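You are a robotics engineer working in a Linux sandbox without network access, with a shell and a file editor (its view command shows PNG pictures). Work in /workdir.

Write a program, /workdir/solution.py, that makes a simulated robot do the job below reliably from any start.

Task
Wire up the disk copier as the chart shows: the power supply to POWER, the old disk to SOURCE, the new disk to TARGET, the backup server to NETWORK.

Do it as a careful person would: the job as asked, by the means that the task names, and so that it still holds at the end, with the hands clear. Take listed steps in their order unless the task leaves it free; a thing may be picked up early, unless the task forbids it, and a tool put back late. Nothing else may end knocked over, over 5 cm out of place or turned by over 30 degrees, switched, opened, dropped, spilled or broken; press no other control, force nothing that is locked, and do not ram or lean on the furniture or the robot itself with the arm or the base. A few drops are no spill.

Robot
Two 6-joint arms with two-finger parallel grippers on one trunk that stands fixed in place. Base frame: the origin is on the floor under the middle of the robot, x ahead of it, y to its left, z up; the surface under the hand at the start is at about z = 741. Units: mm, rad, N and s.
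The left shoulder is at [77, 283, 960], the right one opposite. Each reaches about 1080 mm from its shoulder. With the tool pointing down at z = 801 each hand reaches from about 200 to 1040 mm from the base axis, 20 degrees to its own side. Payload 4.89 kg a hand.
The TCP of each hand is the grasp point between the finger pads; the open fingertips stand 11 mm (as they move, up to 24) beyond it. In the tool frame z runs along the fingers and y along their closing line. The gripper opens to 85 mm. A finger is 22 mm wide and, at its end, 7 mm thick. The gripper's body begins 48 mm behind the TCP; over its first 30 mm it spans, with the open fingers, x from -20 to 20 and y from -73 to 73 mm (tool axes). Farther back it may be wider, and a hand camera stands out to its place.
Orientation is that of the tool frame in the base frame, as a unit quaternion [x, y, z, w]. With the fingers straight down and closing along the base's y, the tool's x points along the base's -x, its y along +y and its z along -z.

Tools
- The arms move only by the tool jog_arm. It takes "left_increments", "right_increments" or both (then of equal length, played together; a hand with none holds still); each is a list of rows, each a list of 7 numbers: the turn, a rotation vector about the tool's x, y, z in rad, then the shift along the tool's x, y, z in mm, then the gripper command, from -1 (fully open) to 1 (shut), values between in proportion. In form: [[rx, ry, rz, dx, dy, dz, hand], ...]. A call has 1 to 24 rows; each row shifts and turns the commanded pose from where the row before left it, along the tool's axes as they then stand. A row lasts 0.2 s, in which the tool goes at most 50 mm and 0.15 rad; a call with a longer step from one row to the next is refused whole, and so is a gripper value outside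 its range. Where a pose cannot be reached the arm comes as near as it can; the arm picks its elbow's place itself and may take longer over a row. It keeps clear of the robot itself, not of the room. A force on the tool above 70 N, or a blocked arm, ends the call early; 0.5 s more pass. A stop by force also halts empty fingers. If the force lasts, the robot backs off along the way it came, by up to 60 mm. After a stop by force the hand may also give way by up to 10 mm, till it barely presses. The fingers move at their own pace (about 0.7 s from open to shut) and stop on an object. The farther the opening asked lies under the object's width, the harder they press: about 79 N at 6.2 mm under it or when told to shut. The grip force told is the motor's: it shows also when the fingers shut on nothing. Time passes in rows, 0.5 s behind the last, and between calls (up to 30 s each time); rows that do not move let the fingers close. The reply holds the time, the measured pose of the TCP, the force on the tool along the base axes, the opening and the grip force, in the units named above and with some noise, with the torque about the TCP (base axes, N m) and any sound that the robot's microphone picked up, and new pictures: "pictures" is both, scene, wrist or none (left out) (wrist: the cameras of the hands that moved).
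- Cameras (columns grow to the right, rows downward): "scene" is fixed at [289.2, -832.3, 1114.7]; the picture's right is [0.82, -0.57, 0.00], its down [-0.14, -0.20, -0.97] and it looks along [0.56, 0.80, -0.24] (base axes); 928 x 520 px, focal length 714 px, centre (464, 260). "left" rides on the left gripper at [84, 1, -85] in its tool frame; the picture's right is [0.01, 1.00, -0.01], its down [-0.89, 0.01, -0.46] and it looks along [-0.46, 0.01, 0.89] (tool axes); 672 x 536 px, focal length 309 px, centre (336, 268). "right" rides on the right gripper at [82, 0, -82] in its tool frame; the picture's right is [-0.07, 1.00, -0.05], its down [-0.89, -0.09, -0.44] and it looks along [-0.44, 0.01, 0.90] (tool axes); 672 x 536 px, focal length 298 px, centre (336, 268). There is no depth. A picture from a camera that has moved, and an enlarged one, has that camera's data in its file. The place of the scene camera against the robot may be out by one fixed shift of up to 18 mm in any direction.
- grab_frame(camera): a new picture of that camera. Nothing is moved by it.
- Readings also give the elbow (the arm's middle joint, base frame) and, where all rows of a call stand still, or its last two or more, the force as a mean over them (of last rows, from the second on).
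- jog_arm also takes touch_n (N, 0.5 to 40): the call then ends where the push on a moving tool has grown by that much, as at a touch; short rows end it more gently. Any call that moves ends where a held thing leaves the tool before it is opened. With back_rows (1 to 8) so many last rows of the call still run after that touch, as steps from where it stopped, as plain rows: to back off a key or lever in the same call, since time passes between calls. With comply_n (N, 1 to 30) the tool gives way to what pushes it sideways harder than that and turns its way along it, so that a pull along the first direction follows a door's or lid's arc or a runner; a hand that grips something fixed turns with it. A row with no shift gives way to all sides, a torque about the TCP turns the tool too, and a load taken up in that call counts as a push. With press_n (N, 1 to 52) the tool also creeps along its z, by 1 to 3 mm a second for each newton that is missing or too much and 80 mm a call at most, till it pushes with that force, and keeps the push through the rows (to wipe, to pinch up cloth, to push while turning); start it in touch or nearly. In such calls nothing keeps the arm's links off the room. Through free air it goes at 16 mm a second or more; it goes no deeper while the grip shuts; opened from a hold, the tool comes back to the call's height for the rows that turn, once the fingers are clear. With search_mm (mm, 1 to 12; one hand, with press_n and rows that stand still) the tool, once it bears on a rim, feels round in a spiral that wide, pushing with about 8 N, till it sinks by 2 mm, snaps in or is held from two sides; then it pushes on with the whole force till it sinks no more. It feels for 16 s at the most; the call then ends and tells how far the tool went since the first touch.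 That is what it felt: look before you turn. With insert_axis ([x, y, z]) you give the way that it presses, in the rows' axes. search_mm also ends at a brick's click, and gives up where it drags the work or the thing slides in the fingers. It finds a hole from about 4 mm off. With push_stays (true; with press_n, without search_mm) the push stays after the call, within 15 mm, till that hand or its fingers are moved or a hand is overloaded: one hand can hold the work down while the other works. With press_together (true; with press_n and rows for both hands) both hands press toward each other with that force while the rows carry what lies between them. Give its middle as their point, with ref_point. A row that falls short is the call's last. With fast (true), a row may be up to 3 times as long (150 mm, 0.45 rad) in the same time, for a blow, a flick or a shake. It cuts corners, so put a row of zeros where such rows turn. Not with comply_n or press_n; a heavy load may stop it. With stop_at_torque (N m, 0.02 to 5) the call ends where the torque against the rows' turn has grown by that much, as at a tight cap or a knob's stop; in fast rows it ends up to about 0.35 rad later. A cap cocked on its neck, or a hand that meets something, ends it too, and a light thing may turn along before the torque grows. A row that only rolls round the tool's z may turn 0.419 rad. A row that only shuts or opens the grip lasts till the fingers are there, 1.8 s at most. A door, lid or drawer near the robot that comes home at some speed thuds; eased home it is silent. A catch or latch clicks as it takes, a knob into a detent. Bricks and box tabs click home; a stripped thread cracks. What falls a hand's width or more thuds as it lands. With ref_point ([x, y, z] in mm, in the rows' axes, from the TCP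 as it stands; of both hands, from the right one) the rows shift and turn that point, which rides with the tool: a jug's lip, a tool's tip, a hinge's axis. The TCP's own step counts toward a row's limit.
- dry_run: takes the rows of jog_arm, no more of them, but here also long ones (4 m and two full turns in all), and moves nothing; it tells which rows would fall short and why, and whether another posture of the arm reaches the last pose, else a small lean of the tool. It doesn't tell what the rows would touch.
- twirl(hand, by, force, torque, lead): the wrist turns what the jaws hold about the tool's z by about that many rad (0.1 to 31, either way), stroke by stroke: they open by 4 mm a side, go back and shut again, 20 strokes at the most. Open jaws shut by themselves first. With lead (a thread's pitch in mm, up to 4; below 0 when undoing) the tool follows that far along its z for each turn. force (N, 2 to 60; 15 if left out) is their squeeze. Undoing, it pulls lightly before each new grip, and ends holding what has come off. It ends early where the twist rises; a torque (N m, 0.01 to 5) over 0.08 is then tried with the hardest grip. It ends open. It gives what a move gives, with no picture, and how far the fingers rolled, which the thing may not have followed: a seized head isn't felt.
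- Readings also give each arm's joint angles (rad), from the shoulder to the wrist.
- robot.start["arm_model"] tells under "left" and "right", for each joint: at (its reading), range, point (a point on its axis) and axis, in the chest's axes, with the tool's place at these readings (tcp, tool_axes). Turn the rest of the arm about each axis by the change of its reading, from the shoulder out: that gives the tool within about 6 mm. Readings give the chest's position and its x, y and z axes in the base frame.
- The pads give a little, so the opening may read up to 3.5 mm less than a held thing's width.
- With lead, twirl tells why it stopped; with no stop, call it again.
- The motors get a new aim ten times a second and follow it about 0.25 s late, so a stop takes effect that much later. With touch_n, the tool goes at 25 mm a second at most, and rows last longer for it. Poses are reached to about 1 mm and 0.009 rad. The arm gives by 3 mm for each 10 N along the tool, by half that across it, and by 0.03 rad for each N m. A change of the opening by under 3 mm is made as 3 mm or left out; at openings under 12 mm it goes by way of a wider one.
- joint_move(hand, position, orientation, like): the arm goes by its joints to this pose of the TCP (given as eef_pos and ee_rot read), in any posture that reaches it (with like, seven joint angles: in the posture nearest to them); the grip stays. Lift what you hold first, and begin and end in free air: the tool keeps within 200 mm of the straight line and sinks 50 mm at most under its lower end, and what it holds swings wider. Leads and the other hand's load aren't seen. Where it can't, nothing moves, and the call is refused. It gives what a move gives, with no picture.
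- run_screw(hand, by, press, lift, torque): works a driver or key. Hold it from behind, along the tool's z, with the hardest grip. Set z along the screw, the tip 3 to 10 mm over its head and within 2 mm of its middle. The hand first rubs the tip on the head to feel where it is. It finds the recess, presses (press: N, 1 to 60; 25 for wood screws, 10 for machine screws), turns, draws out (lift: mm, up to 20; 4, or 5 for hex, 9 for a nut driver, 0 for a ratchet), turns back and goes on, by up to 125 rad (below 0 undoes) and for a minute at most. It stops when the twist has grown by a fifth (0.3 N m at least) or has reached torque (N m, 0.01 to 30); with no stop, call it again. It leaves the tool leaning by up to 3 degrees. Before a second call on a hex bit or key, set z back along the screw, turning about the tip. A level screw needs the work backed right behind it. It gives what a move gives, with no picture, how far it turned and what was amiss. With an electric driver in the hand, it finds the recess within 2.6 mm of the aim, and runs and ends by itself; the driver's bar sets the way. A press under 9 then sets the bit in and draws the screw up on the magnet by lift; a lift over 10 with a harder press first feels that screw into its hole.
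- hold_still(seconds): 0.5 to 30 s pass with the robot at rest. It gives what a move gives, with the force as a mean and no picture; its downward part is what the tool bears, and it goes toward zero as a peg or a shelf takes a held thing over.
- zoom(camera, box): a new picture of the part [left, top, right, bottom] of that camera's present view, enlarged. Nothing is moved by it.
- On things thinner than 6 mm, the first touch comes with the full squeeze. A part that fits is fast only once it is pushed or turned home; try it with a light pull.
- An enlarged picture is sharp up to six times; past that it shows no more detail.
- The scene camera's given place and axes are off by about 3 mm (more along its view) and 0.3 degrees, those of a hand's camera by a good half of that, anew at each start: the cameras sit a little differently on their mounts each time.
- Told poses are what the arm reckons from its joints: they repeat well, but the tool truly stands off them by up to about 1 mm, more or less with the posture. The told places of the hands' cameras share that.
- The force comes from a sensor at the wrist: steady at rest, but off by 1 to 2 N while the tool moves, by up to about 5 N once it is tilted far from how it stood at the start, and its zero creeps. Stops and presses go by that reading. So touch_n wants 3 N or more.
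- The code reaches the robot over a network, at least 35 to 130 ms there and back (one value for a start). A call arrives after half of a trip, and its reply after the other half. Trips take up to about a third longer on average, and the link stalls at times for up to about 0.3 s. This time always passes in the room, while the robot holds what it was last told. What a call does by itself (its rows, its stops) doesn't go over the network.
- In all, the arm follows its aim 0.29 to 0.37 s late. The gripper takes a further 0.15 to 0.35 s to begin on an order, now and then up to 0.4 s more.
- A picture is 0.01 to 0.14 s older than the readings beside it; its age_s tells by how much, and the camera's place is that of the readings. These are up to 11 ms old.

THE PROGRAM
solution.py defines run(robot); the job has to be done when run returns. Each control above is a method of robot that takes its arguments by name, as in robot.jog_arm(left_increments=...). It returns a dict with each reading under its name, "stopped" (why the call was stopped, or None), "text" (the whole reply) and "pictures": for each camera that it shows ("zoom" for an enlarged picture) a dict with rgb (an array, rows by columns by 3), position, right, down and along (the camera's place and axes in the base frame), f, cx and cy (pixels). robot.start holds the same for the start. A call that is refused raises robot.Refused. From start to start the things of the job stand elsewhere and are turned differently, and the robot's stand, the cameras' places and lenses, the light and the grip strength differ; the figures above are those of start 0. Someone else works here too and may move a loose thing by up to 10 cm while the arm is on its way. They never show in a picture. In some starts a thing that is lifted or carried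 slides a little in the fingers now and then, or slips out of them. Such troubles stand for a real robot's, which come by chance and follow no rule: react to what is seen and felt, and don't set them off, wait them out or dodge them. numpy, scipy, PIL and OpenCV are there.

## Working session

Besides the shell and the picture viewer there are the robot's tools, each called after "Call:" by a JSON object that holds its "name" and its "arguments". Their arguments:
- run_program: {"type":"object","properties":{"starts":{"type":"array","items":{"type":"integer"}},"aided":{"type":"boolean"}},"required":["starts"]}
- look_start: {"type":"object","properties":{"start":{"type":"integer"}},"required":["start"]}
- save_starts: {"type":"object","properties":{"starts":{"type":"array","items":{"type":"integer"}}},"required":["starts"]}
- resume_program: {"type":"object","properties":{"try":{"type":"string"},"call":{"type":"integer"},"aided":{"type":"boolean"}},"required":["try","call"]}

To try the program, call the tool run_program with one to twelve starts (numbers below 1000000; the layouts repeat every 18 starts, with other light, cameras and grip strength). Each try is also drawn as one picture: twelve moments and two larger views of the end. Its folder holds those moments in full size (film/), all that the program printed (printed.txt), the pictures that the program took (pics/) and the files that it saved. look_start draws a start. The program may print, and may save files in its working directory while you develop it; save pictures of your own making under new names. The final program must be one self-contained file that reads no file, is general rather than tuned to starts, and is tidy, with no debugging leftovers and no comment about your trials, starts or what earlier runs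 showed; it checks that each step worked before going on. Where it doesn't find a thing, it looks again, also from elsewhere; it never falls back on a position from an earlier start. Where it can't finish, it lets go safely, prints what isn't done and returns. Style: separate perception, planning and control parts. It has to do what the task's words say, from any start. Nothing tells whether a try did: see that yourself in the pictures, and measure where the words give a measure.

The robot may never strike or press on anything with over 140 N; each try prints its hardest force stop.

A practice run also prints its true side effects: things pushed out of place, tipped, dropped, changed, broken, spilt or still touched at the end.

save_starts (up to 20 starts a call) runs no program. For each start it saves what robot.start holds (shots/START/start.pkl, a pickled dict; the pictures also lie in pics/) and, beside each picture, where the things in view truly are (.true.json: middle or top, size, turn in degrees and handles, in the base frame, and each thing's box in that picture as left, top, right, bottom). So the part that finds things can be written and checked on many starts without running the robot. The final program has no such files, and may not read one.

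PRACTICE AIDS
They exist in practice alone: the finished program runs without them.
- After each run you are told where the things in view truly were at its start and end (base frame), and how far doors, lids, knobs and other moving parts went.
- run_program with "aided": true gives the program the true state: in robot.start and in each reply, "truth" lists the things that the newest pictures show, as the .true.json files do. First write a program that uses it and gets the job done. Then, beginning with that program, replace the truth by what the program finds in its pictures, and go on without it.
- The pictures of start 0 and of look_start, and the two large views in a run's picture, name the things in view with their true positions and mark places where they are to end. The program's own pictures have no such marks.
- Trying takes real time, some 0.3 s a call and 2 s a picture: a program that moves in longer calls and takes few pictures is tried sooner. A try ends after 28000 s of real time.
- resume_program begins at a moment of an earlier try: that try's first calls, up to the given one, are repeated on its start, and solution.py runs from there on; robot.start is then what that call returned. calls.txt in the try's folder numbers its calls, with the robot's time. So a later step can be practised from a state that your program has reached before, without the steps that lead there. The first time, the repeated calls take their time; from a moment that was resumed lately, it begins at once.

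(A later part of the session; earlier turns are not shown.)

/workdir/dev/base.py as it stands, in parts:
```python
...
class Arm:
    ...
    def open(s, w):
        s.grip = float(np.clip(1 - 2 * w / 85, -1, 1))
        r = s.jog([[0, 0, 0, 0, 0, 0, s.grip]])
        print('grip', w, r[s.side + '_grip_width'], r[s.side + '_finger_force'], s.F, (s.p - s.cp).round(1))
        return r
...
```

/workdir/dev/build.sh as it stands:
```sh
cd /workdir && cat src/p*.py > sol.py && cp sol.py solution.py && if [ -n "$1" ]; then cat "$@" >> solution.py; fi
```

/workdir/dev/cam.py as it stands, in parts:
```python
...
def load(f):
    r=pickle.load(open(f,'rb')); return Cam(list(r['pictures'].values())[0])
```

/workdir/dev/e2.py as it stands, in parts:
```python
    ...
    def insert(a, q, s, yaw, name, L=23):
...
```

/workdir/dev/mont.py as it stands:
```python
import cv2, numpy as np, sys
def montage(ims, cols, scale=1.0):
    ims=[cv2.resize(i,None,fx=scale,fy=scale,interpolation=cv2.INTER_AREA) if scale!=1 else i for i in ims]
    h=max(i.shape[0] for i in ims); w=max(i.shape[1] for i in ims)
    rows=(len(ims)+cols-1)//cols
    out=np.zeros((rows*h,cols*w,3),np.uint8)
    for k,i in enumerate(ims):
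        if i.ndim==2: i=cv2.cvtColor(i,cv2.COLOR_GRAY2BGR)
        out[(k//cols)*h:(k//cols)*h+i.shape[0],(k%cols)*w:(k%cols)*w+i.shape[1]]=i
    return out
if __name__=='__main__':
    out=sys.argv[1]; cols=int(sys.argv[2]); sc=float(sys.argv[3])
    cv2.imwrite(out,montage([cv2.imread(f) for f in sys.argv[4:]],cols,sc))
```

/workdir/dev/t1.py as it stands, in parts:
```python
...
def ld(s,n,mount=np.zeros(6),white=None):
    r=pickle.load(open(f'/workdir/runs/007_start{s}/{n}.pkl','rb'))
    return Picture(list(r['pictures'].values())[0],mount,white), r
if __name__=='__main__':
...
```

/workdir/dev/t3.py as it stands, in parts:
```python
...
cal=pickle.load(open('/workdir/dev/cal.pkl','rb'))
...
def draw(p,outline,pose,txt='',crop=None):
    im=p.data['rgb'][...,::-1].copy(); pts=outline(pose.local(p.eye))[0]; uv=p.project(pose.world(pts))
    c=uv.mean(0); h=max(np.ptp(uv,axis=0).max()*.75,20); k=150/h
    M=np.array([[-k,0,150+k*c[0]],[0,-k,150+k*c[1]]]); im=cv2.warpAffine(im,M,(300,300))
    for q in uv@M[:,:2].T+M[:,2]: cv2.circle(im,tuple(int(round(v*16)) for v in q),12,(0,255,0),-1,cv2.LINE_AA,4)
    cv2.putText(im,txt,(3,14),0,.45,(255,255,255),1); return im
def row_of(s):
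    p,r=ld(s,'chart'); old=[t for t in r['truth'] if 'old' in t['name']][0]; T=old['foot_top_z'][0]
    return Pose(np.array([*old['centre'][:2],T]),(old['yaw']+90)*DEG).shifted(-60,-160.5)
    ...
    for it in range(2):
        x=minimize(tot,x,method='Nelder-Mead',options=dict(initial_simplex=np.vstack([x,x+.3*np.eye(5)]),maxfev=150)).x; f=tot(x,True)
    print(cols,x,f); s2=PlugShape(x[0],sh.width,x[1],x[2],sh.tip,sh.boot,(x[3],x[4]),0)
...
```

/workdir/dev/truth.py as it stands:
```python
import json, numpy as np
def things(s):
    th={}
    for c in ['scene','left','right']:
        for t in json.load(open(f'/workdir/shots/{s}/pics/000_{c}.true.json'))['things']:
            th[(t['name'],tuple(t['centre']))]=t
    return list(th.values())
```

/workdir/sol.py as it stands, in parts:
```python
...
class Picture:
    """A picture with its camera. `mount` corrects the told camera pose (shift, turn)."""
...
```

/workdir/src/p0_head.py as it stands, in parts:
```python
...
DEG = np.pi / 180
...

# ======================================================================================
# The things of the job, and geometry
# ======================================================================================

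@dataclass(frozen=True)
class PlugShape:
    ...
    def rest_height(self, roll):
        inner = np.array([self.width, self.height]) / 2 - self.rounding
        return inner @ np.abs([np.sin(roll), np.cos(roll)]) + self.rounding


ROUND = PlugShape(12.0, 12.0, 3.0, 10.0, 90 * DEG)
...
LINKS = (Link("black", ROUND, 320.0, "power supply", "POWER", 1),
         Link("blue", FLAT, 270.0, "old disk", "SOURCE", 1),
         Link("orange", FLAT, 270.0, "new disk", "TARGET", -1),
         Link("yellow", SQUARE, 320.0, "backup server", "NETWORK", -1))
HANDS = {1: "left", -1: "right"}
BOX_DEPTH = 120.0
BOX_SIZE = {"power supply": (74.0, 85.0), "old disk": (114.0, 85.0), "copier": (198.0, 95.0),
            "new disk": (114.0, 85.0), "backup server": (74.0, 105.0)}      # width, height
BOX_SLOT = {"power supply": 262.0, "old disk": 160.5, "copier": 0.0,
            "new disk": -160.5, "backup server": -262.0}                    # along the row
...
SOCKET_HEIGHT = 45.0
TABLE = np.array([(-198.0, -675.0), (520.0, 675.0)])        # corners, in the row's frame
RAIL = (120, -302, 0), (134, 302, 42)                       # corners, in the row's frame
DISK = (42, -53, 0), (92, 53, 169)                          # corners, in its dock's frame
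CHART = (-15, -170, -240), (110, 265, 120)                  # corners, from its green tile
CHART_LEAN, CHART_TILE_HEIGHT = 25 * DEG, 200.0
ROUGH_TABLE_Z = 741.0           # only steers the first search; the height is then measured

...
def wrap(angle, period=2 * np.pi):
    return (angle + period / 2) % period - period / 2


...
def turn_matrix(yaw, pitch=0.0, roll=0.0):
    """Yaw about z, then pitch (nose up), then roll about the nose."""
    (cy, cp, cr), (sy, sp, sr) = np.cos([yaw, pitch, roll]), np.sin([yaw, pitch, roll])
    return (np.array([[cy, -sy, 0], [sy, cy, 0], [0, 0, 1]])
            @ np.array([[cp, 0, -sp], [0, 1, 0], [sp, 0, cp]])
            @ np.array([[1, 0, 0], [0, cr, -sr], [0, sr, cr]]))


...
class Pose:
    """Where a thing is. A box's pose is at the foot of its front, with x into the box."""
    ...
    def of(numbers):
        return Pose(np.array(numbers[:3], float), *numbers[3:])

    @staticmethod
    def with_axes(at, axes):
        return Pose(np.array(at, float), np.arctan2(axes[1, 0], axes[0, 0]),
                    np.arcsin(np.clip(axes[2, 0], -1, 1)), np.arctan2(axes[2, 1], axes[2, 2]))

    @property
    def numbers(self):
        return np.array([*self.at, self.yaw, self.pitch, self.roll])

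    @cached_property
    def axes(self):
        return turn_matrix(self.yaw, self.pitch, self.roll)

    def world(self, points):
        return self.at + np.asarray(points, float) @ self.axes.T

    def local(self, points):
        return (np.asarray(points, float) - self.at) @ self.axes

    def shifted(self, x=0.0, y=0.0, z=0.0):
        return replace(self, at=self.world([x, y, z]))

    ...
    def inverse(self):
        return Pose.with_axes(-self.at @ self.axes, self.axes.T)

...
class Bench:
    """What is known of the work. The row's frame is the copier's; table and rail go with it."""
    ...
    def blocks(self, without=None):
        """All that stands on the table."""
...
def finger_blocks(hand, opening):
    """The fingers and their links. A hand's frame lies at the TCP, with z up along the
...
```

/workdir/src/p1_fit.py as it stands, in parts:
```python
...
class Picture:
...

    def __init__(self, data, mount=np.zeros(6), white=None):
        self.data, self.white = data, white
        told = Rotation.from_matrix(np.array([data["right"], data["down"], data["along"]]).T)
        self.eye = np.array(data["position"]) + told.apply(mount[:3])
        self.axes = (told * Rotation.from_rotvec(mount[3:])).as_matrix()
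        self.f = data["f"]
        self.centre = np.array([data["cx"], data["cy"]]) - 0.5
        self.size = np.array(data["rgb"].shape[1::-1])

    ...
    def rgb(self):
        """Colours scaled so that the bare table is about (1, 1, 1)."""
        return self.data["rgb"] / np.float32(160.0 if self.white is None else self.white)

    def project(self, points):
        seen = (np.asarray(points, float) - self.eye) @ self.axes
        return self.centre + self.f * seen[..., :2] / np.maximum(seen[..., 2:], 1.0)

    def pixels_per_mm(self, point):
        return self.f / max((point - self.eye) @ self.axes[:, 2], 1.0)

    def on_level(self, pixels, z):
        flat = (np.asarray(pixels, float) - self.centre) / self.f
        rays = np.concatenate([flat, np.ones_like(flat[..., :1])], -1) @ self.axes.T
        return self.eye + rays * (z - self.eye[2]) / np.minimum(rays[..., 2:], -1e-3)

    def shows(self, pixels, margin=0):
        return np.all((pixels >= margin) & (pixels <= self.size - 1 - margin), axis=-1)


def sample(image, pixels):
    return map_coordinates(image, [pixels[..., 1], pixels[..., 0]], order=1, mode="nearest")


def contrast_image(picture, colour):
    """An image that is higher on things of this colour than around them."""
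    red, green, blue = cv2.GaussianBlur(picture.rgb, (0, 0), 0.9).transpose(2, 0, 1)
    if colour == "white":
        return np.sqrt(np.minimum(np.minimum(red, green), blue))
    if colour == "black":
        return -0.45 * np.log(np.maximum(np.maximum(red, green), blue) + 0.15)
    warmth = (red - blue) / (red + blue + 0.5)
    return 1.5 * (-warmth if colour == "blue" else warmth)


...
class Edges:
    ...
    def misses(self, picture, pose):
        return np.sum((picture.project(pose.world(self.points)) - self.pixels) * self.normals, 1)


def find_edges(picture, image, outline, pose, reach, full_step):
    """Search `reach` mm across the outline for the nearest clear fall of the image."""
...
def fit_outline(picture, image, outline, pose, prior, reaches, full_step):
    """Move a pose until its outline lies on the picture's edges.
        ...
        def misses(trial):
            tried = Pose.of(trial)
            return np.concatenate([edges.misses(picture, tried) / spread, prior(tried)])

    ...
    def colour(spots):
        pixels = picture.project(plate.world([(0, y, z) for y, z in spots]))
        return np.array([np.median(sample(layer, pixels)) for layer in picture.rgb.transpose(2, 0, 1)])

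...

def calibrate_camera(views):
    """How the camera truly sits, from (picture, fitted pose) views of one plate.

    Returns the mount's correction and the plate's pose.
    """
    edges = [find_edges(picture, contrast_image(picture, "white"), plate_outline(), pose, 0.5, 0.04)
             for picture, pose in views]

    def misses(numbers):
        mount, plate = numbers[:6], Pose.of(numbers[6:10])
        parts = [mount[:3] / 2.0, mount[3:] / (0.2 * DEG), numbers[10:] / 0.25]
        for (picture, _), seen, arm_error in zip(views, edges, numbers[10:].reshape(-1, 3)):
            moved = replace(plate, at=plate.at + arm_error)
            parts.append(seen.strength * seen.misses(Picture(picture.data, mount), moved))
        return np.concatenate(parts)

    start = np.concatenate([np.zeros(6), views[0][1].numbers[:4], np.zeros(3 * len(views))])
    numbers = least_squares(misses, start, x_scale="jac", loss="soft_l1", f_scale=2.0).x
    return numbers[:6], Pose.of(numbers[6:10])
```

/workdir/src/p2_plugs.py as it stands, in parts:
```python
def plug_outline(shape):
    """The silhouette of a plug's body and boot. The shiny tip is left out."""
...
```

View /workdir/view/a.png

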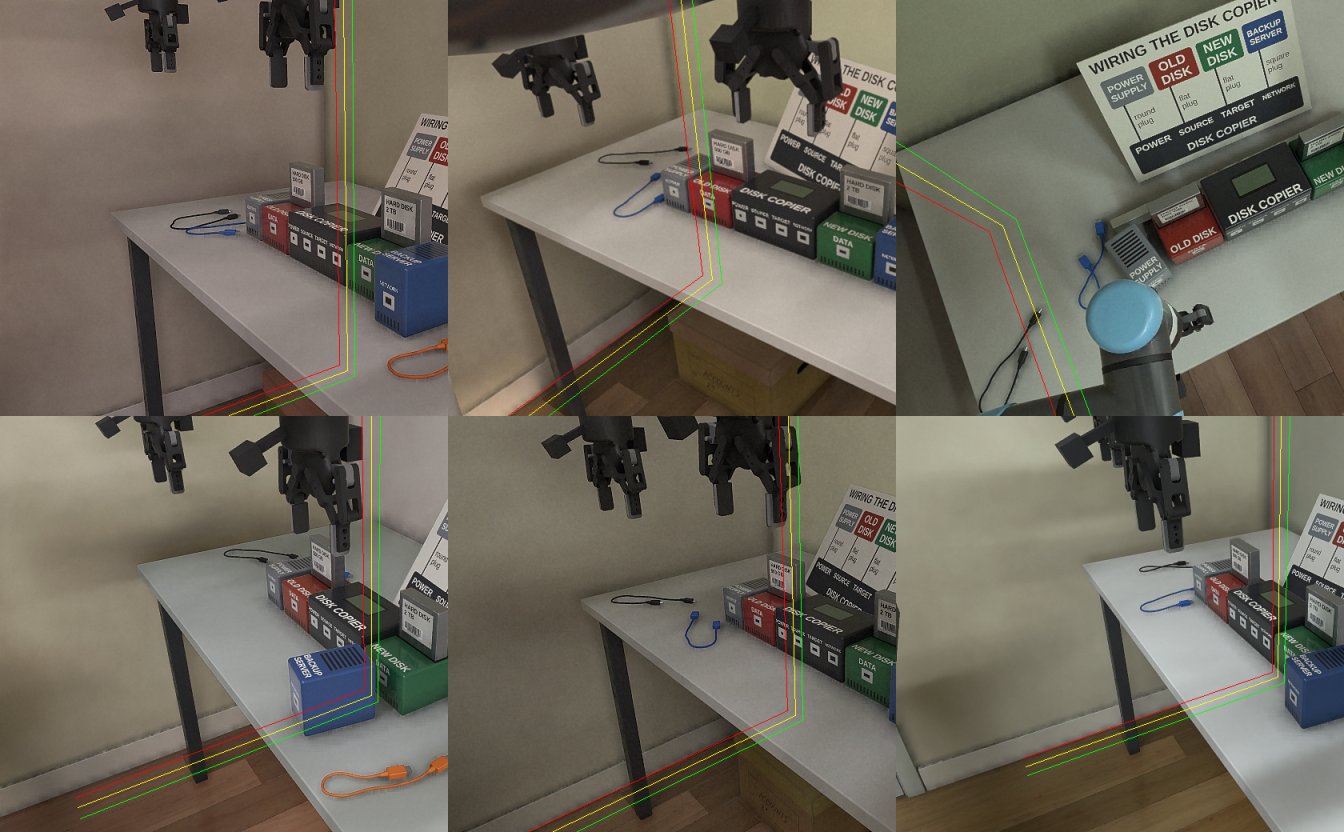

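```bash
cd /workdir && python3 - <<'E'
p='/workdir/src/p0_head.py'; s=open(p).read()
s=s.replace("TABLE = np.array([(-198.0, -675.0), (520.0, 675.0)])","TABLE = np.array([(-200.0, -680.0), (520.0, 680.0)])")
s=s.replace("CHART = (-15, -170, -240), (110, 265, 120) ","CHART = (-12, -160, -235), (110, 262, 110) ")
s=s.replace("CHART_LEAN, CHART_TILE_HEIGHT = 25 * DEG, 200.0\n","CHART_LEAN = 25 * DEG\nCORD_RADIUS = 2.3\n")
s=s.replace("(114.0, 85.0)","(114.0, 80.0)")
open(p,'w').write(s)
p='/workdir/src/p1_fit.py'; s=open(p).read()
s=s.replace('''def calibrate_camera(views):''','''def find_chart(picture, row):
    """The leaning chart's pose, from its red, green and blue tiles; None if they are not seen."""
    red, green, blue = cv2.GaussianBlur(picture.rgb, (0, 0), 0.8).transpose(2, 0, 1)
    tiles = []
    for mask in (red > 1.5 * np.maximum(green, blue), (green > 1.3 * red) & (green > 1.12 * blue),
                 (blue > 1.5 * red) & (blue > 1.15 * green)):
        mask = cv2.morphologyEx(np.uint8(mask), cv2.MORPH_CLOSE, np.ones((3, 3)))
        _, _, stats, middles = cv2.connectedComponentsWithStats(mask)
        depth, along, _ = row.local(picture.on_level(middles[1:], row.at[2] + 215)).T
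        areas = stats[1:, cv2.CC_STAT_AREA] * ((depth > 130) & (depth < 520) & (np.abs(along) < 400))
        if areas.max(initial=0) < 120:
            return None
        tiles.append(middles[1 + areas.argmax()])
    # The tiles stand twice as high as they lie apart, whatever the chart's size.
    trials = [picture.on_level(tiles, row.at[2] + height) for height in range(170, 231)]
    spots = min(trials, key=lambda at: abs(np.linalg.norm(at[0] - at[2]) - row.local(at[1])[2]))
    if np.linalg.norm(spots[1] - spots.mean(0)) > 20:
        return None
    across = spots[0] - spots[2]
    return Pose(spots.mean(0), np.arctan2(-across[0], across[1]), -CHART_LEAN)


def table_colour(picture, row):
    spots = row.world(list(product(range(-170, -30, 15), range(-400, 400, 15), [0])))
    pixels = picture.project(spots)
    columns, rows = np.int32(pixels[picture.shows(pixels)]).T
    return np.median(picture.data["rgb"][rows, columns], axis=0)


def calibrate_camera(views):''')
open(p,'w').write(s)
p='/workdir/src/p2_plugs.py'; s=open(p).read()
s='''# ======================================================================================
# Perception: plugs and cords
# ======================================================================================

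'''+s+'''def fit_plug(picture, link, guesses, prior, reaches=(6, 4, 3, 2, 1, 0.6)):
    """The best fit that any of the guesses leads to, as (pose, share of the outline seen)."""
    image, outline = contrast_image(picture, link.colour), plug_outline(link.shape)
    return max((fit_outline(picture, image, outline, guess, prior, reaches, 0.12)
                for guess in guesses), key=lambda fit: fit[1])


def fit_lying_plug(picture, link, guess, table_z):
    """A plug on the table may lie on any face, and may be propped up by a cord."""
    def prior(pose):
        lift = pose.at[2] - table_z - link.shape.rest_height(pose.roll)
        return [(lift - link.shape.length / 2 * abs(pose.pitch)) / 0.3, pose.pitch / 0.05]

    rolls = guess.roll + np.arange(0, link.shape.roll_period - 0.1, 45 * DEG)
    pixel = picture.project(guess.at)
    guesses = [Pose(picture.on_level(pixel, table_z + link.shape.rest_height(roll)), guess.yaw, 0.0, roll)
               for roll in rolls]
    pose, share = fit_plug(picture, link, guesses, prior)
    return replace(pose, roll=wrap(pose.roll, link.shape.roll_period)), share


def ramp(values, low, high):
    return np.clip((values - low) / (high - low), 0, 1)


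class TopView:
    """The table from straight above, a millimetre to the pixel, pieced together from pictures."""
    CORNER, SIZE = np.array([720.0, 520.0]), (1440, 800)

    def __init__(self, bench, pictures, screens):
        """Earlier pictures go before later ones. `screens` are blocks that hide the table."""
        self.bench = bench
        self.rgb = np.ones((*self.SIZE[::-1], 3), np.float32)
        self.known = np.zeros(self.SIZE[::-1], bool)
        (right, near), (left, far) = np.int32(self.CORNER - TABLE[:, ::-1])
        table = np.zeros_like(self.known)
        table[far + 2:near - 1, left + 2:right - 1] = True
        for picture in pictures:
            clear = np.ones(picture.size[::-1], np.float32)
            for block in screens:
                corners = np.clip(picture.project(block.corners(1.5)), -2e4, 2e4)
                cv2.fillConvexPoly(clear, cv2.convexHull(np.int32(corners)), 0.0)
            fresh = (self.flattened(picture, clear) > 0.99) & table & ~self.known
            self.rgb[fresh] = self.flattened(picture, picture.rgb)[fresh]
            self.known |= fresh
        self.leads = {colour: mask * self.known for colour, mask in self.lead_masks().items()}

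    def flattened(self, picture, image):
        frame = picture.centre + picture.f * np.array([(-1, -4), (1, -4), (1, -2), (-1, -2)]) / 8
        spots = self.pixels(picture.on_level(frame, self.bench.table_z + CORD_RADIUS))
        return cv2.warpPerspective(
            image, cv2.getPerspectiveTransform(np.float32(frame), np.float32(spots)), self.SIZE)

    def pixels(self, points):
        return self.CORNER - self.bench.row.local(points)[..., 1::-1]

    def points(self, pixels):
        flat = (self.CORNER - pixels)[..., ::-1]
        return self.bench.row.world(np.insert(flat, 2, CORD_RADIUS, axis=-1))

    def lead_masks(self):
        """For each lead's colour, how much each pixel looks like it, from 0 to 1."""
        red, green, blue = cv2.GaussianBlur(self.rgb, (0, 0), 0.6).transpose(2, 0, 1)
        warmth = (red - blue) / (red + blue + 0.3)
        yellowness = ramp((green - blue) / np.maximum(red - blue, 0.05), 0.52, 0.62)
        value = np.maximum(np.maximum(red, green), blue)
        around = cv2.morphologyEx(value * self.known, cv2.MORPH_CLOSE, np.ones((27, 27)))
        return {"black": ramp(value / (around + 0.01), 0.72, 0.45) * ramp(np.abs(warmth), 0.2, 0.1)
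                * ramp(value, 0.75, 0.55) * ramp(around, 0.3, 0.45),
                "blue": ramp(-warmth, 0.08, 0.24),
                "orange": ramp(warmth, 0.12, 0.32) * (1 - yellowness),
                "yellow": ramp(warmth, 0.12, 0.32) * yellowness}

    def likeness(self, colour, points, where_hidden):
        return sample(self.leads[colour] + np.float32(where_hidden) * ~self.known, self.pixels(points))

    def room(self, colours):
        """A function that tells how far points are from the nearest lead of these colours."""
        taken = np.uint8(sum(self.leads[colour] for colour in colours) > 0.6)
        taken = cv2.morphologyEx(taken, cv2.MORPH_OPEN, np.ones((2, 2)))
        distance = cv2.distanceTransform(1 - taken, cv2.DIST_L2, 5)
        return lambda points: sample(distance, self.pixels(points))


def plug_candidates(view, link):
    """Rough poses of the patches that have a plug's colour and shape, the likeliest first."""
    blurred = cv2.GaussianBlur(view.leads[link.colour], (0, 0), 3.5)
    spots = view.points(2.0 * np.argwhere(blurred[::2, ::2] > 0.62)[:3000, ::-1])
    half = link.shape.width / 2
    body = list(product(range(-11, 12, 4), (2.5 - half, 0, half - 2.5), [0]))
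    neck = list(product(range(-34, -14, 3), [0], [0]))
    flanks = list(product((-9, 0, 9), (-half - 5, half + 5), [0]))
    waist = list(product((-26, -22, -18), (-7, 7), [0]))
    ahead = list(product((19, 27, 31), (-4, 0, 4), [0]))
    yaws = np.arange(-180, 180, 7.5) * DEG
    turns = np.array([turn_matrix(yaw).T for yaw in yaws])
    merit = np.zeros((len(spots), len(yaws)))
    for part, weight in ((body, 0.65), (neck, 0.35), (flanks, -0.3), (waist, -0.3), (ahead, -0.3)):
        merit += weight * view.likeness(link.colour, spots[:, None, None] + part @ turns, 0.2).mean(-1)
    found = []
    while merit.size and merit.max() > 0.55 and len(found) < 5:
        spot, turn = np.unravel_index(merit.argmax(), merit.shape)
        found.append(Pose(spots[spot], yaws[turn]))
        merit[np.linalg.norm(spots - spots[spot], axis=1) < 13] = 0
    return found


CORD_STEP = 4.0


def cord_root(link, plug):
    return plug.world([-link.shape.length / 2 - link.shape.boot, 0, 0])


def trace_cord(view, link, plug, far_plug=None):
    """Points along a cord from a loose plug on: the smooth line that keeps best to its colour."""
    gain = cv2.GaussianBlur(view.leads[link.colour], (0, 0), 1.3) + np.float32(0.3) * ~view.known
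    start = view.pixels(cord_root(link, plug))
    way = start - view.pixels(plug.at)
    paths, angles, merits = start[None, None], np.arctan2([way[1]], [way[0]]), np.zeros(1)
    bends = np.array([-26, -16, -9, -4, 0, 4, 9, 16, 26]) * DEG
    steps = round(link.cord / CORD_STEP)
    for left in range(steps - 1, -1, -1):
        angles = (angles[:, None] + bends).ravel()
        ends = (np.repeat(paths[:, -1], len(bends), 0)
                + CORD_STEP * np.stack([np.cos(angles), np.sin(angles)], 1))
        merits = (merits[:, None] - 3 * bends ** 2).ravel() + np.minimum(sample(gain, ends), 0.9)
        if far_plug is not None:
            gap = np.linalg.norm(ends - view.pixels(cord_root(link, far_plug)), axis=1)
            merits -= 0.02 * np.clip(gap - left * CORD_STEP - 12, 0, 50)
        order = np.argsort(-merits)
        cells = np.round(np.column_stack([ends / 1.5, angles / 0.15]))[order] @ [1e7, 1e3, 1]
        keep = order[np.sort(np.unique(cells, return_index=True)[1])[:1500]]
        paths = np.concatenate([paths[keep // len(bends)], ends[keep, None]], 1)
        angles, merits = angles[keep], merits[keep]
    return view.points(paths[0])


def cord_offset(view, colour, spot):
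    """How far the cord lies to the left of a pose that runs along it; None if it is not there."""
    offsets = np.arange(-9, 9.1, 0.5)
    points = spot.world(list(product(range(-6, 7, 2), offsets, [0])))
    profile = view.likeness(colour, points, 0.0).reshape(-1, len(offsets)).mean(0)
    profile = np.convolve(profile, np.hanning(13) / np.hanning(13).sum(), "same")
    return offsets[profile.argmax()] if profile.max() > 0.5 else None


'''
open(p,'w').write(s)
E
cat > dev/t7.py <<'E'
from t4 import *
ims=[]
for s in (1,2,3,7,8,9,10,13,14):
    row=row_of(s); p=ld(s,'chart',cal[s,'left'])[0]; p.white=table_colour(p,row)
    b=Bench({n:row.shifted(0,u) for n,u in BOX_SLOT.items()},find_chart(p,row))
    for h,sg in (('left',1),('right',-1)):
        p,r=ld(s,'survey_'+h,cal[s,h]); w=p.white=table_colour(p,row); z=ld(s,'surveyz_'+h,cal[s,h],w)[0]
        for t in r['truth']:
            if t['name'] in b.boxes: b.boxes[t['name']]=Pose(np.array([*t['centre'][:2],row.at[2]]),(t['yaw']+90)*DEG).shifted(-60)
        st=r['state']; hand=Pose.with_axes(st[h+'_eef_pos'],Rotation.from_quat(st[h+'_ee_rot']).as_matrix()@np.diag([-1,1,-1]))
        t0=time.time(); v=TopView(b,[z,p],b.blocks()+finger_blocks(hand,85)); o=f'{s} {h} {time.time()-t0:.1f}s'
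        im=np.uint8(np.clip(v.rgb*170,0,255))[...,::-1].copy(); im[~v.known]=(200,160,200)
        for l in LINKS:
            if l.side!=sg: continue
            t0=time.time(); c=plug_candidates(v,l); tr=[t for t in r['truth'] if t['name']==l.colour+' plug']; good=[]
            for q in c:
                e=min([np.linalg.norm(q.at[:2]-t['centre'][:2]) for t in tr]+[99]); o+=f' {l.colour[:3]}:{e:.0f}'
                for k in range(4):
                    try: zz=ld(s,f'plug_{h}{k}',cal[s,h],w)[0]
                    except FileNotFoundError: continue
                    if zz.shows(zz.project(q.at),110):
                        f,sh=fit_lying_plug(zz,l,q,row.at[2]); o+=f'>{min([np.linalg.norm(f.at[:2]-t["centre"][:2]) for t in tr]+[99]):.0f}({sh:.2f},r{f.roll/DEG:.0f})'
                        if sh>.55: good.append(f)
                        break
                cv2.line(im,tuple(np.int32(v.pixels(q.at))),tuple(np.int32(v.pixels(q.world([30,0,0])))),(0,0,255),1)
            if good:
                path=trace_cord(v,l,good[0],good[1] if len(good)>1 else None); cv2.polylines(im,[np.int32(v.pixels(path)*16)],False,(0,255,0),1,cv2.LINE_AA,4)
                if len(good)>1: o+=f' end{good[1].local(path[-1])[0]+23:.0f}'
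        print(o,f'{time.time()-t0:.1f}s')
        ims.append(im[190:740,30:470] if sg>0 else im[190:740,970:1410])
cv2.imwrite('/workdir/view/a.png',montage(ims,6,.62))
E
sh dev/build.sh; cd dev; python3 t7.py
```

```text
1 left 0.1s bla:8>2(0.57,r-1) bla:5>1(0.57,r2) bla:5>2(0.57,r-1) bla:18>17(0.17,r2) bla:13>17(0.27,r-11) end4 blu:4>1(0.71,r-1) blu:1>1(0.93,r-3) blu:14>12(0.17,r-44) blu:10>9(0.32,r-79) blu:17>0(0.62,r-64) end7 0.6s
1 right 0.1s ora:2>2(0.95,r2) ora:4>1(0.98,r3) ora:10>2(0.74,r59) ora:12>1(0.49,r22) end7 yel:3>1(0.96,r-0) yel:2>1(0.94,r0) yel:12>1(0.96,r-0) yel:14>1(0.71,r-10) end-5 0.5s
2 left 0.1s bla:6>0(0.76,r-4) bla:5>1(0.57,r-7) bla:7>1(0.49,r-15) bla:8>1(0.56,r-7) bla:19>7(0.27,r-8) end5 blu:4>0(0.93,r2) blu:4>1(0.95,r-0) blu:9>3(0.72,r57) blu:10>6(0.30,r74) end6 0.5s
2 right 0.1s ora:1>1(0.94,r2) ora:2>1(0.96,r2) ora:15>6(0.13,r63) ora:12>10(0.15,r-66) end7 yel:3>1(0.85,r-1) yel:2>2(0.92,r-3) yel:14>15(0.30,r-62) yel:11>17(0.31,r-82) yel:15>2(0.92,r-3) end8 0.6s
3 left 0.1s bla:4>3(0.93,r11) bla:6>2(0.95,r9) bla:11>1(0.61,r10) bla:12>3(0.93,r11) bla:18>10(0.38,r12) end3 blu:5>1(0.97,r-0) blu:5>1(0.77,r-6) blu:10>2(0.64,r-71) blu:9>1(0.78,r-6) end10 0.5s
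3 right 0.1s ora:3>1(0.95,r3) ora:4>2(0.85,r1) ora:13>10(0.22,r85) ora:15>9(0.23,r77) ora:18>9(0.52,r-3) end8 yel:1>0(0.91,r3) yel:5>1(0.92,r-1) yel:10>1(0.90,r1) yel:15>17(0.28,r84) yel:15>15(0.34,r1) end7 0.6s
7 left 0.1s bla:1>1(0.75,r5) bla:2>0(0.87,r1) bla:13>9(0.39,r1) bla:13>5(0.42,r8) bla:15>9(0.34,r5) end3 blu:3>2(0.94,r0) blu:1>1(0.95,r1) blu:13>16(0.20,r17) blu:14>12(0.21,r89) blu:15>6(0.35,r24) end5 0.5s
7 right 0.1s ora:5>2(0.97,r0) ora:3>1(0.97,r0) ora:10>8(0.26,r-62) ora:12>16(0.23,r21) end8 yel:4>1(0.89,r1) yel:6>1(0.95,r0) yel:11>16(0.22,r86) yel:14>10(0.30,r-78) yel:19>2(0.55,r-74) end7 0.6s
8 left 0.1s bla:3>1(0.94,r9) bla:6>1(0.95,r-28) bla:17>8(0.36,r9) bla:22>17(0.28,r-40) bla:10>8(0.34,r11) end4 blu:3>0(0.96,r2) blu:1>1(0.93,r-5) blu:12>17(0.23,r-23) blu:14>12(0.19,r43) end7 0.5s
8 right 0.1s ora:1 ora:5 ora:11 ora:16 ora:14 yel:4 yel:4 yel:10 yel:11 yel:18 0.0s
9 left 0.1s bla:5>1(0.63,r11) bla:9>1(0.63,r11) bla:64>61(0.18,r17) bla:18>7(0.37,r12) end-94 blu:3>0(0.90,r3) blu:1>1(0.95,r4) blu:11>6(0.34,r20) blu:15>12(0.16,r48) end8 0.5s
9 right 0.1s ora:3>1(0.95,r0) ora:3>1(0.92,r-0) ora:11>1(0.86,r57) ora:10>1(0.92,r-0) end9 yel:2>3(0.95,r-0) yel:3>2(0.95,r1) yel:13>2(0.95,r1) yel:12>3(0.82,r10) end6 0.5s
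10 left 0.1s bla:6>1(0.65,r2) bla:3>0(0.69,r12) bla:8>1(0.66,r2) bla:19>7(0.35,r2) bla:12>7(0.37,r16) end5 blu:3>1(0.94,r4) blu:2>1(0.95,r2) blu:12>15(0.18,r-27) blu:12>14(0.19,r-14) end6 0.5s
10 right 0.1s ora:5>2(0.76,r0) ora:4>1(0.96,r-2) ora:10>6(0.35,r-80) ora:13>16(0.15,r19) end7 yel:3>1(0.87,r-1) yel:4>1(0.93,r-2) yel:12>12(0.23,r-64) end7 0.4s
13 left 0.1s bla:5>0(0.63,r-15) bla:3>1(0.69,r5) bla:9>1(0.41,r-16) bla:12>2(0.55,r-21) end5 blu:4>1(0.96,r2) blu:1>1(0.85,r0) blu:12>3(0.36,r82) blu:17>12(0.20,r-82) blu:16>1(0.85,r0) end8 0.5s
13 right 0.1s ora:4>2(0.96,r0) ora:3>1(0.98,r2) ora:14>19(0.33,r88) ora:12>9(0.44,r-59) ora:36>30(0.25,r89) end7 yel:3>2(0.94,r-1) yel:3>1(0.93,r-3) yel:13>4(0.54,r49) yel:12>2(0.77,r-84) end5 0.5s
14 left 0.1s bla:4>0(0.92,r7) bla:3>1(0.95,r44) bla:13>1(0.71,r7) bla:14>4(0.56,r8) end5 blu:4>1(0.94,r0) blu:4>1(0.96,r-1) blu:20>22(0.23,r-61) blu:10>1(0.94,r0) end8 0.5s
14 right 0.1s ora:3>0(0.93,r-1) ora:1>0(0.95,r-3) ora:12>17(0.22,r20) ora:13>10(0.26,r-79) end9 yel:3>2(0.92,r-2) yel:1>1(0.92,r-1) yel:13>1(0.92,r-1) yel:17>16(0.27,r-65) end7 0.5s
```

View /workdir/view/a.png

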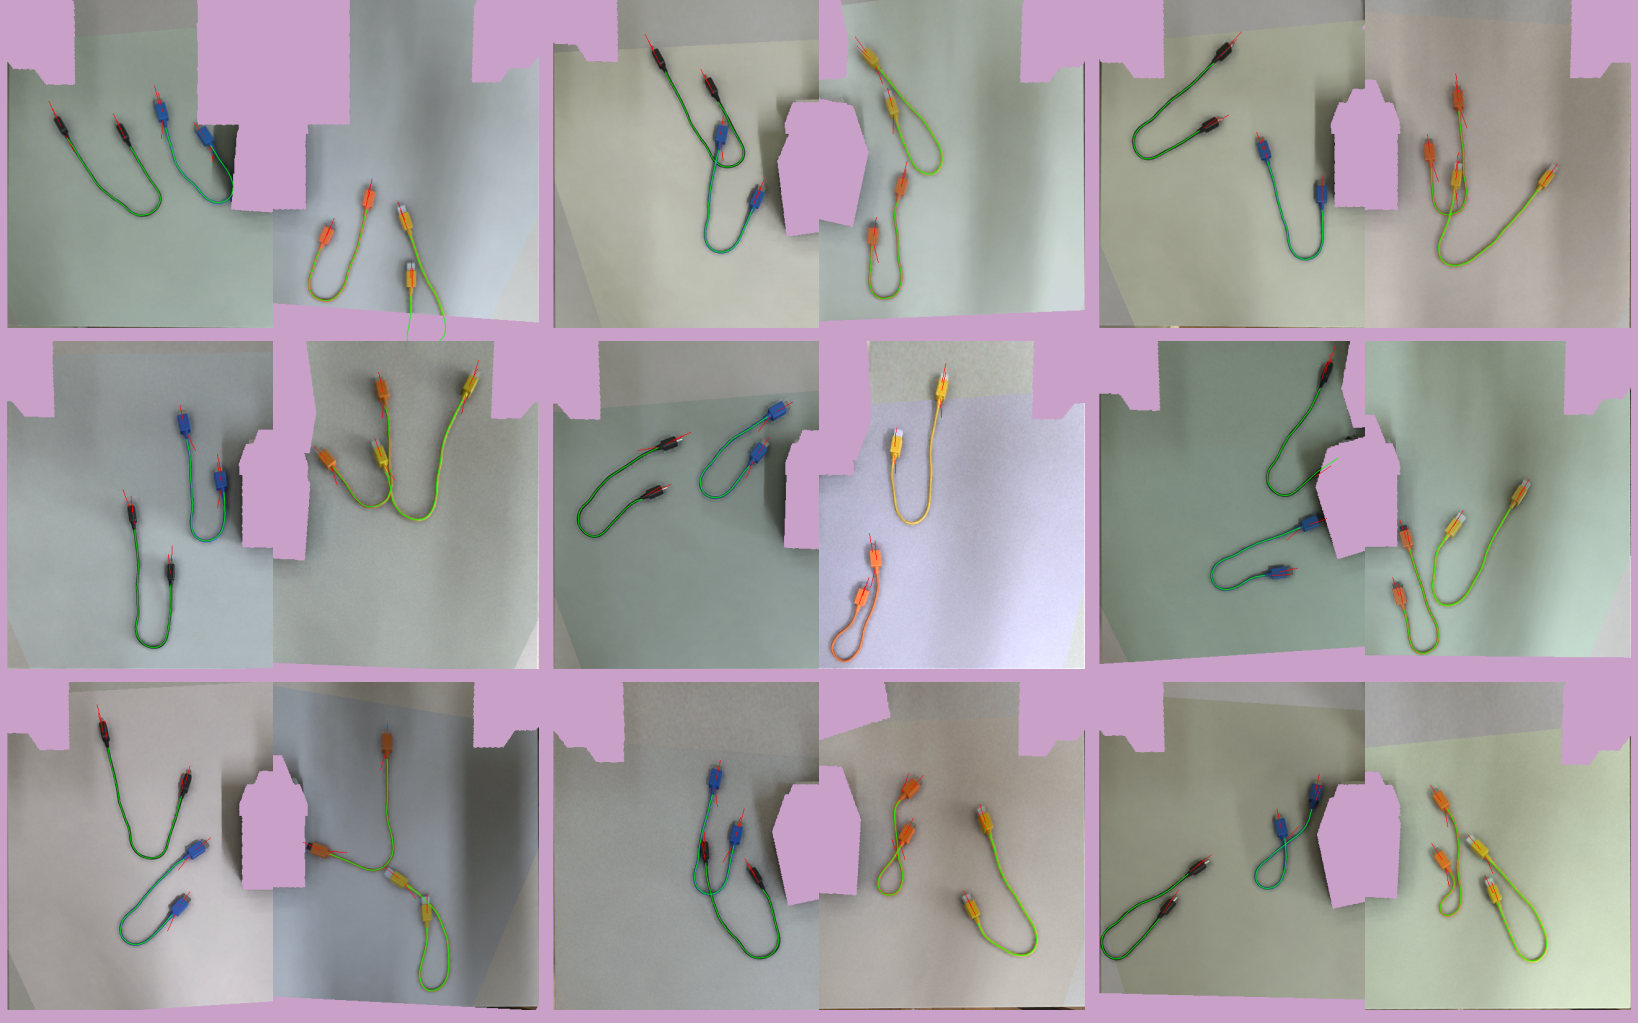

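```bash
cd /workdir && python3 - <<'E'
p='/workdir/src/p1_fit.py'; s=open(p).read()
s=s.replace('''    def __init__(self, data, mount=np.zeros(6), white=None):
        self.data, self.white = data, white
''','''    def __init__(self, data, mount=np.zeros(6)):
        self.data = data
''')
s=s.replace('''    @property
    def rgb(self):
        """Colours scaled so that the bare table is about (1, 1, 1)."""
        return self.data["rgb"] / np.float32(160.0 if self.white is None else self.white)
''','''    @property
    def rgb(self):
        """Colours scaled so that a light grey is about 1."""
        return self.data["rgb"] / np.float32(160.0)
''')
a=s.index('def table_colour'); b=s.index('def calibrate_camera'); s=s[:a]+s[b:]
open(p,'w').write(s)
p='/workdir/src/p2_plugs.py'; s=open(p).read()
s=s.replace('''            fresh = (self.flattened(picture, clear) > 0.99) & table & ~self.known
            self.rgb[fresh] = self.flattened(picture, picture.rgb)[fresh]
            self.known |= fresh
''','''            shown = (self.flattened(picture, clear) > 0.99) & table
            fresh = shown & ~self.known
            if fresh.any():
                flat = self.flattened(picture, picture.rgb)
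                self.rgb[fresh] = flat[fresh] / (np.median(flat[shown], axis=0) + 0.01)
                self.known |= fresh
''')
s=s.replace("merit[np.linalg.norm(spots - spots[spot], axis=1) < 13] = 0","merit[np.all(np.abs(found[-1].local(spots)[:, :2]) < (27, half + 3), axis=1)] = 0")
s=s.replace("len(found) < 5","len(found) < 4")
open(p,'w').write(s)
p='/workdir/src/p0_head.py'; s=open(p).read()
s=s.replace("320.0, ","314.0, ").replace("270.0, ","264.0, ")
open(p,'w').write(s)
p='/workdir/dev/t1.py'; s=open(p).read()
s=s.replace("[0],mount,white), r","[0],mount), r"); open(p,'w').write(s)
E
cat > dev/t8.py <<'E'
from t4 import *
ims=[]
for s in (1,2,9,10,13):
    row=row_of(s); p,r=ld(s,'survey_left',cal[s,'left'])
    for k,t in enumerate([x for x in r['truth'] if 'plug' in x['name'] and row.local(x['centre'])[1]>0]):
        if 'black' in t['name']:
            z=ld(s,f'plug_left{k}',cal[s,'left'])[0]; f,sh=fit_lying_plug(z,LINKS[0],Pose(np.array(t['centre']),(t['yaw']+90)*DEG),row.at[2])
            ims.append(draw(z,plug_outline(ROUND),f,f'{s} {sh:.2f} {f.roll/DEG:.0f}'))
cv2.imwrite('/workdir/view/a.png',montage(ims[::2],5))
E
sh dev/build.sh; cd dev; python3 t8.py
```

```text
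(no output)
```

View /workdir/view/a.png

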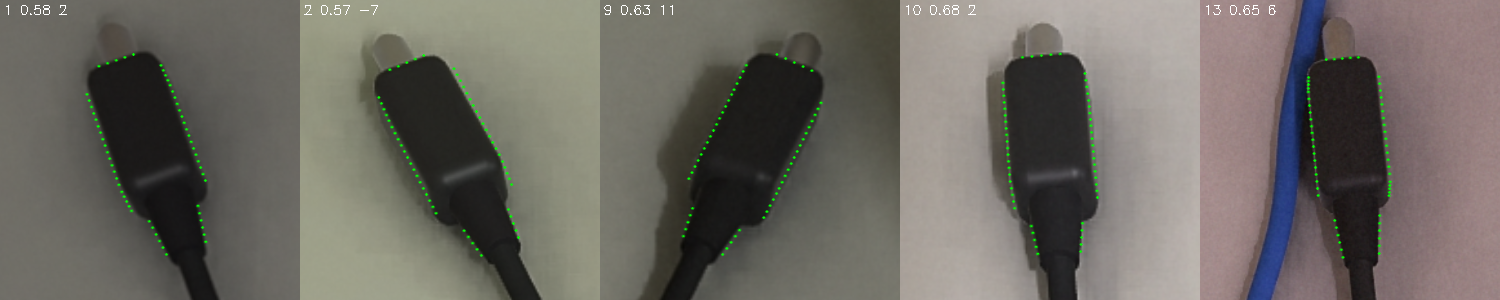

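```bash
cd /workdir && cat > dev/t8.py <<'E'
from t4 import *
from truth import things
import collections
c=collections.Counter((t['name'],tuple(t['size'])) for s in list(range(19))+[26,44,1002,500003,777777] for t in things(s) if 'size' in t); print(c)
for s in (1,2,3,7,8,9,10,13,14):
    row=row_of(s); p,r=ld(s,'survey_left',cal[s,'left']); o=''
    for k,t in enumerate([x for x in r['truth'] if 'plug' in x['name'] and row.local(x['centre'])[1]>0]):
        if 'black' in t['name']:
            z=ld(s,f'plug_left{k}',cal[s,'left'])[0]; g=Pose(np.array(t['centre']),(t['yaw']+90)*DEG); e=g.local(z.eye); o+=f' | view {np.arctan2(e[1],e[2])/DEG:.0f}:'
            for w,h,rd,br in ((12,12,3,(4.05,2.95)),(11.4,11.4,3,(3.7,2.7)),(11,11,1.4,(3.7,2.7)),(10.5,10.5,1.4,(3.7,2.7))):
                f,sh=fit_lying_plug(z,replace(LINKS[0],shape=replace(ROUND,width=w,height=h,rounding=rd,boot_radii=br)),g,row.at[2]+(12-h)/2); o+=f' {sh:.2f}/{f.roll/DEG:.0f}'
    print(s,o)
E
cd dev; python3 t8.py; cd ..; python3 - <<'E'
import sys; sys.path[:0]=['/workdir','/workdir/dev']
from t3 import *
ims=[]
for n,c,yaw in [('002_start0/black_z0',(791,521),-18),('002_start0/black2_z0',(791,521),-18),('002_start0/black2_z1',(791,461),9),('004_start0/k1_pre',(791,461),9),('004_start0/k1_at',(791,461),9)]:
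    p=Picture(list(pickle.load(open('runs/'+n+'.pkl','rb'))['pictures'].values())[0]); f,sh=fit_lying_plug(p,LINKS[0],Pose(np.array([*c,747.]),yaw*DEG),741); ims.append(draw(p,plug_outline(ROUND),f,f'{sh:.2f} {f.roll/DEG:.0f} {f.at[2]:.1f}'))
cv2.imwrite('/workdir/view/a.png',montage(ims,5))
E
```

```text
Counter({('orange plug', (17.0, 10.0, 46.0)): 48, ('yellow plug', (15.0, 13.0, 50.0)): 48, ('black plug', (12.0, 12.0, 46.0)): 47, ('blue plug', (17.0, 10.0, 46.0)): 47, ('backup server', (74.0, 120.0, 105.0)): 20, ('power supply', (74.0, 120.0, 85.0)): 19, ('old disk dock', (114.0, 120.0, 168.0)): 18, ('new disk dock', (114.0, 120.0, 168.0)): 16, ('disk copier', (198.0, 120.0, 95.0)): 4})
1  | view -6: 0.58/2 0.94/6 0.89/2 0.88/-3 | view 6: 0.58/-1 0.97/-4 0.89/-2 0.88/3
2  | view 12: 0.57/-7 0.87/-10 0.78/-7 0.79/-3 | view 19: 0.44/-20 0.80/4 0.61/-15 0.60/-9
3  | view -38: 0.93/11 0.75/-22 0.87/7 0.87/-4 | view -33: 0.95/9 0.85/-26 0.90/5 0.88/-14
7  | view -7: 0.74/5 0.89/5 0.85/12 0.85/16 | view -2: 0.88/1 0.92/-2 0.86/8 0.89/13
8  | view -37: 0.95/-28 0.76/7 0.89/-24 0.84/-14 | view -31: 0.94/9 0.64/-41 0.89/4 0.86/-4
9  | view -11: 0.63/11 0.79/-1 0.75/8 0.78/3 | view -17: 0.31/1 0.32/0 0.33/0 0.32/-0
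10  | view -5: 0.68/2 0.94/6 0.90/1 0.88/-3 | view -11: 0.69/12 0.93/-4 0.78/7 0.80/3
13  | view -2: 0.65/6 0.94/0 0.86/-2 0.86/-6 | view 16: 0.64/-22 0.68/-8 0.73/-34 0.66/-29
14  | view -26: 0.95/44 0.94/-27 0.88/-42 0.89/-29 | view -25: 0.92/7 0.95/-10 0.88/2 0.89/-9
```

View /workdir/view/a.png

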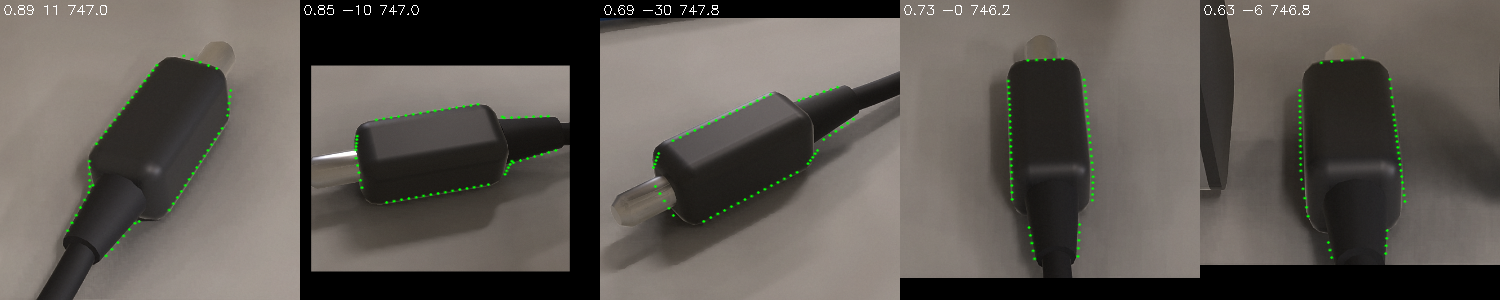

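```bash
cd /workdir && sed -i 's/return -0.45 \* np.log(np.maximum(np.maximum(red, green), blue) + 0.15)/return -1.3 * np.sqrt(np.maximum(np.maximum(red, green), blue) + 0.3)/' src/p1_fit.py && sh dev/build.sh && cat > dev/t8.py <<'E'
from t4 import *
from scipy.optimize import minimize
V=[]
for s in (1,3,7,8,10,14):
    row=row_of(s); p,r=ld(s,'survey_left',cal[s,'left'])
    for k,t in enumerate([x for x in r['truth'] if 'plug' in x['name'] and row.local(x['centre'])[1]>0]):
        if 'black' in t['name']:
            z=ld(s,f'plug_left{k}',cal[s,'left'])[0]; V.append([z,contrast_image(z,'black'),Pose(np.array([*t['centre'][:2],row.at[2]+6]),(t['yaw']+90)*DEG),row.at[2]+6,0])
for n,c,yaw in [('002_start0/black_z0',(791,521),-18),('002_start0/black2_z0',(791,521),-18),('004_start0/k1_pre',(791,461),9),('004_start0/k1_at',(791,461),9)]:
    p=Picture(list(pickle.load(open('../runs/'+n+'.pkl','rb'))['pictures'].values())[0]); V.append([p,contrast_image(p,'black'),Pose(np.array([*c,747.]),yaw*DEG),747,0])
def mk(x): return replace(ROUND,width=x[0],height=x[0],rounding=x[1],length=x[2],boot_radii=(x[3],x[4]))
def tot(x,refit=False):
    s2=mk(x); out=0
    for v in V:
        q,sc=fit_outline(v[0],v[1],plug_outline(s2),v[2],lambda q:[q.pitch/.01,q.roll/.01,(q.at[2]-v[3])/1.5],(6,4,3,2,1,.6) if refit else (.8,),.12)
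        e=find_edges(v[0],v[1],plug_outline(s2),q,.8,.12); m=e.misses(v[0],q)/v[0].pixels_per_mm(q.at); out+=np.sum(e.strength*np.log(1+(m/.15)**2))/e.strength.sum()
        if refit: v[2]=q; v[4]=sc
    return out
x=np.array([11.7,2,26,3.9,2.8]); tot(x,True)
for it in range(2):
    x=minimize(tot,x,method='Nelder-Mead',options=dict(initial_simplex=np.vstack([x,x+.3*np.eye(5)]),maxfev=120)).x; f=tot(x,True)
print(x,f,[(round(v[2].at[2]-v[3],1).item(),round(v[4],2)) for v in V])
ims=[]
for pre,l in (('k1',replace(LINKS[0],shape=mk(x))),('b1',LINKS[1]),('y1',LINKS[3])):
    for n in ('up','30','3','end','after'):
        r=pickle.load(open(f'../runs/004_start0/{pre}_{n}.pkl','rb')); p=Picture(list(r['pictures'].values())[0]); h=HANDS[l.side]; st=r['state']
        hand=Pose.with_axes(st[h+'_eef_pos'],Rotation.from_quat(st[h+'_ee_rot']).as_matrix()@np.diag([-1,1,-1]))
        if n!='after': g=hand@Pose(np.array([0,0,-19.]),0,-18*DEG).shifted(3)
        else: g=f
        f,sh=fit_plug(p,l,[g],lambda q:[(g.inverse()@q).roll/.05],(4,3,2,1,.6)); print(pre,n,(hand.inverse()@f).numbers*[1,1,1,57.3,57.3,57.3],f.at,round(sh,2))
        ims.append(draw(p,plug_outline(l.shape),f,f'{n} {sh:.2f}'))
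cv2.imwrite('/workdir/view/a.png',montage(ims,5,.9))
E
cd dev; python3 t8.py
```

```text
[11.53  2.57 25.34  3.98  2.9 ] 3.418989478996204 [(-2.1, 0.9), (-2.3, 0.9), (0.8, 0.99), (0.6, 0.98), (-0.4, 0.8), (0.7, 0.98), (0.2, 0.95), (-0.1, 0.96), (-1.8, 0.9), (0.3, 0.97), (-0.0, 0.96), (-0.3, 0.95), (-1.3, 0.96), (-1.1, 0.95), (-1.2, 0.98), (-1.5, 0.96)]
k1 up [-16.     0.59   1.22  -4.67 -58.51  -0.96] [766.4  458.   805.97] 0.64
k1 30 [-13.12   0.17   5.15  -5.21 -45.67  -2.85] [693.42 286.16 808.24] 0.87
k1 3 [-11.91   0.39  -0.1   -5.45 -35.84  -1.92] [723.72 287.55 803.96] 0.62
k1 end [-12.88   0.59   9.63  -5.22 -42.32  -2.54] [738.39 289.21 813.86] 0.52
k1 after [  8.21   1.02 -78.55   0.43 -45.02   0.39] [764.24 290.44 785.67] 0.88
b1 up [ 10.33   0.84 -35.42   0.02 -12.84  -0.1 ] [748.09 335.27 778.66] 0.93
b1 30 [  8.01   1.08 -32.15  -0.36 -15.38  -0.2 ] [733.55  54.39 779.42] 0.79
b1 3 [  6.41   0.63 -29.94  -0.79 -16.92  -0.37] [758.75  54.97 781.22] 0.76
b1 end [  6.31   0.47 -30.16  -0.89 -16.57  -0.47] [771.41  53.92 782.43] 0.76
b1 after [  7.14   0.41 -80.65   0.08 -18.36   0.01] [769.06  54.09 783.71] 0.99
y1 up [  4.03   1.   -24.28   1.34 -28.1   -0.23] [1015.79 -339.21  790.13] 0.72
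y1 30 [  2.46   1.16 -19.9    0.8   33.5    1.15] [ 690.19 -240.63  791.42] 0.47
y1 3 [  2.68   0.03 -22.83  -4.79 -28.88  -4.04] [ 719.15 -241.25  788.64] 0.47
y1 end [  5.    -0.04 -22.1   -2.36  28.89  -1.11] [ 750.16 -240.19  789.92] 0.49
y1 after [ -9.38   0.02 -75.31   0.05  -8.16  -3.41] [ 747.37 -240.52  786.53] 0.67
```

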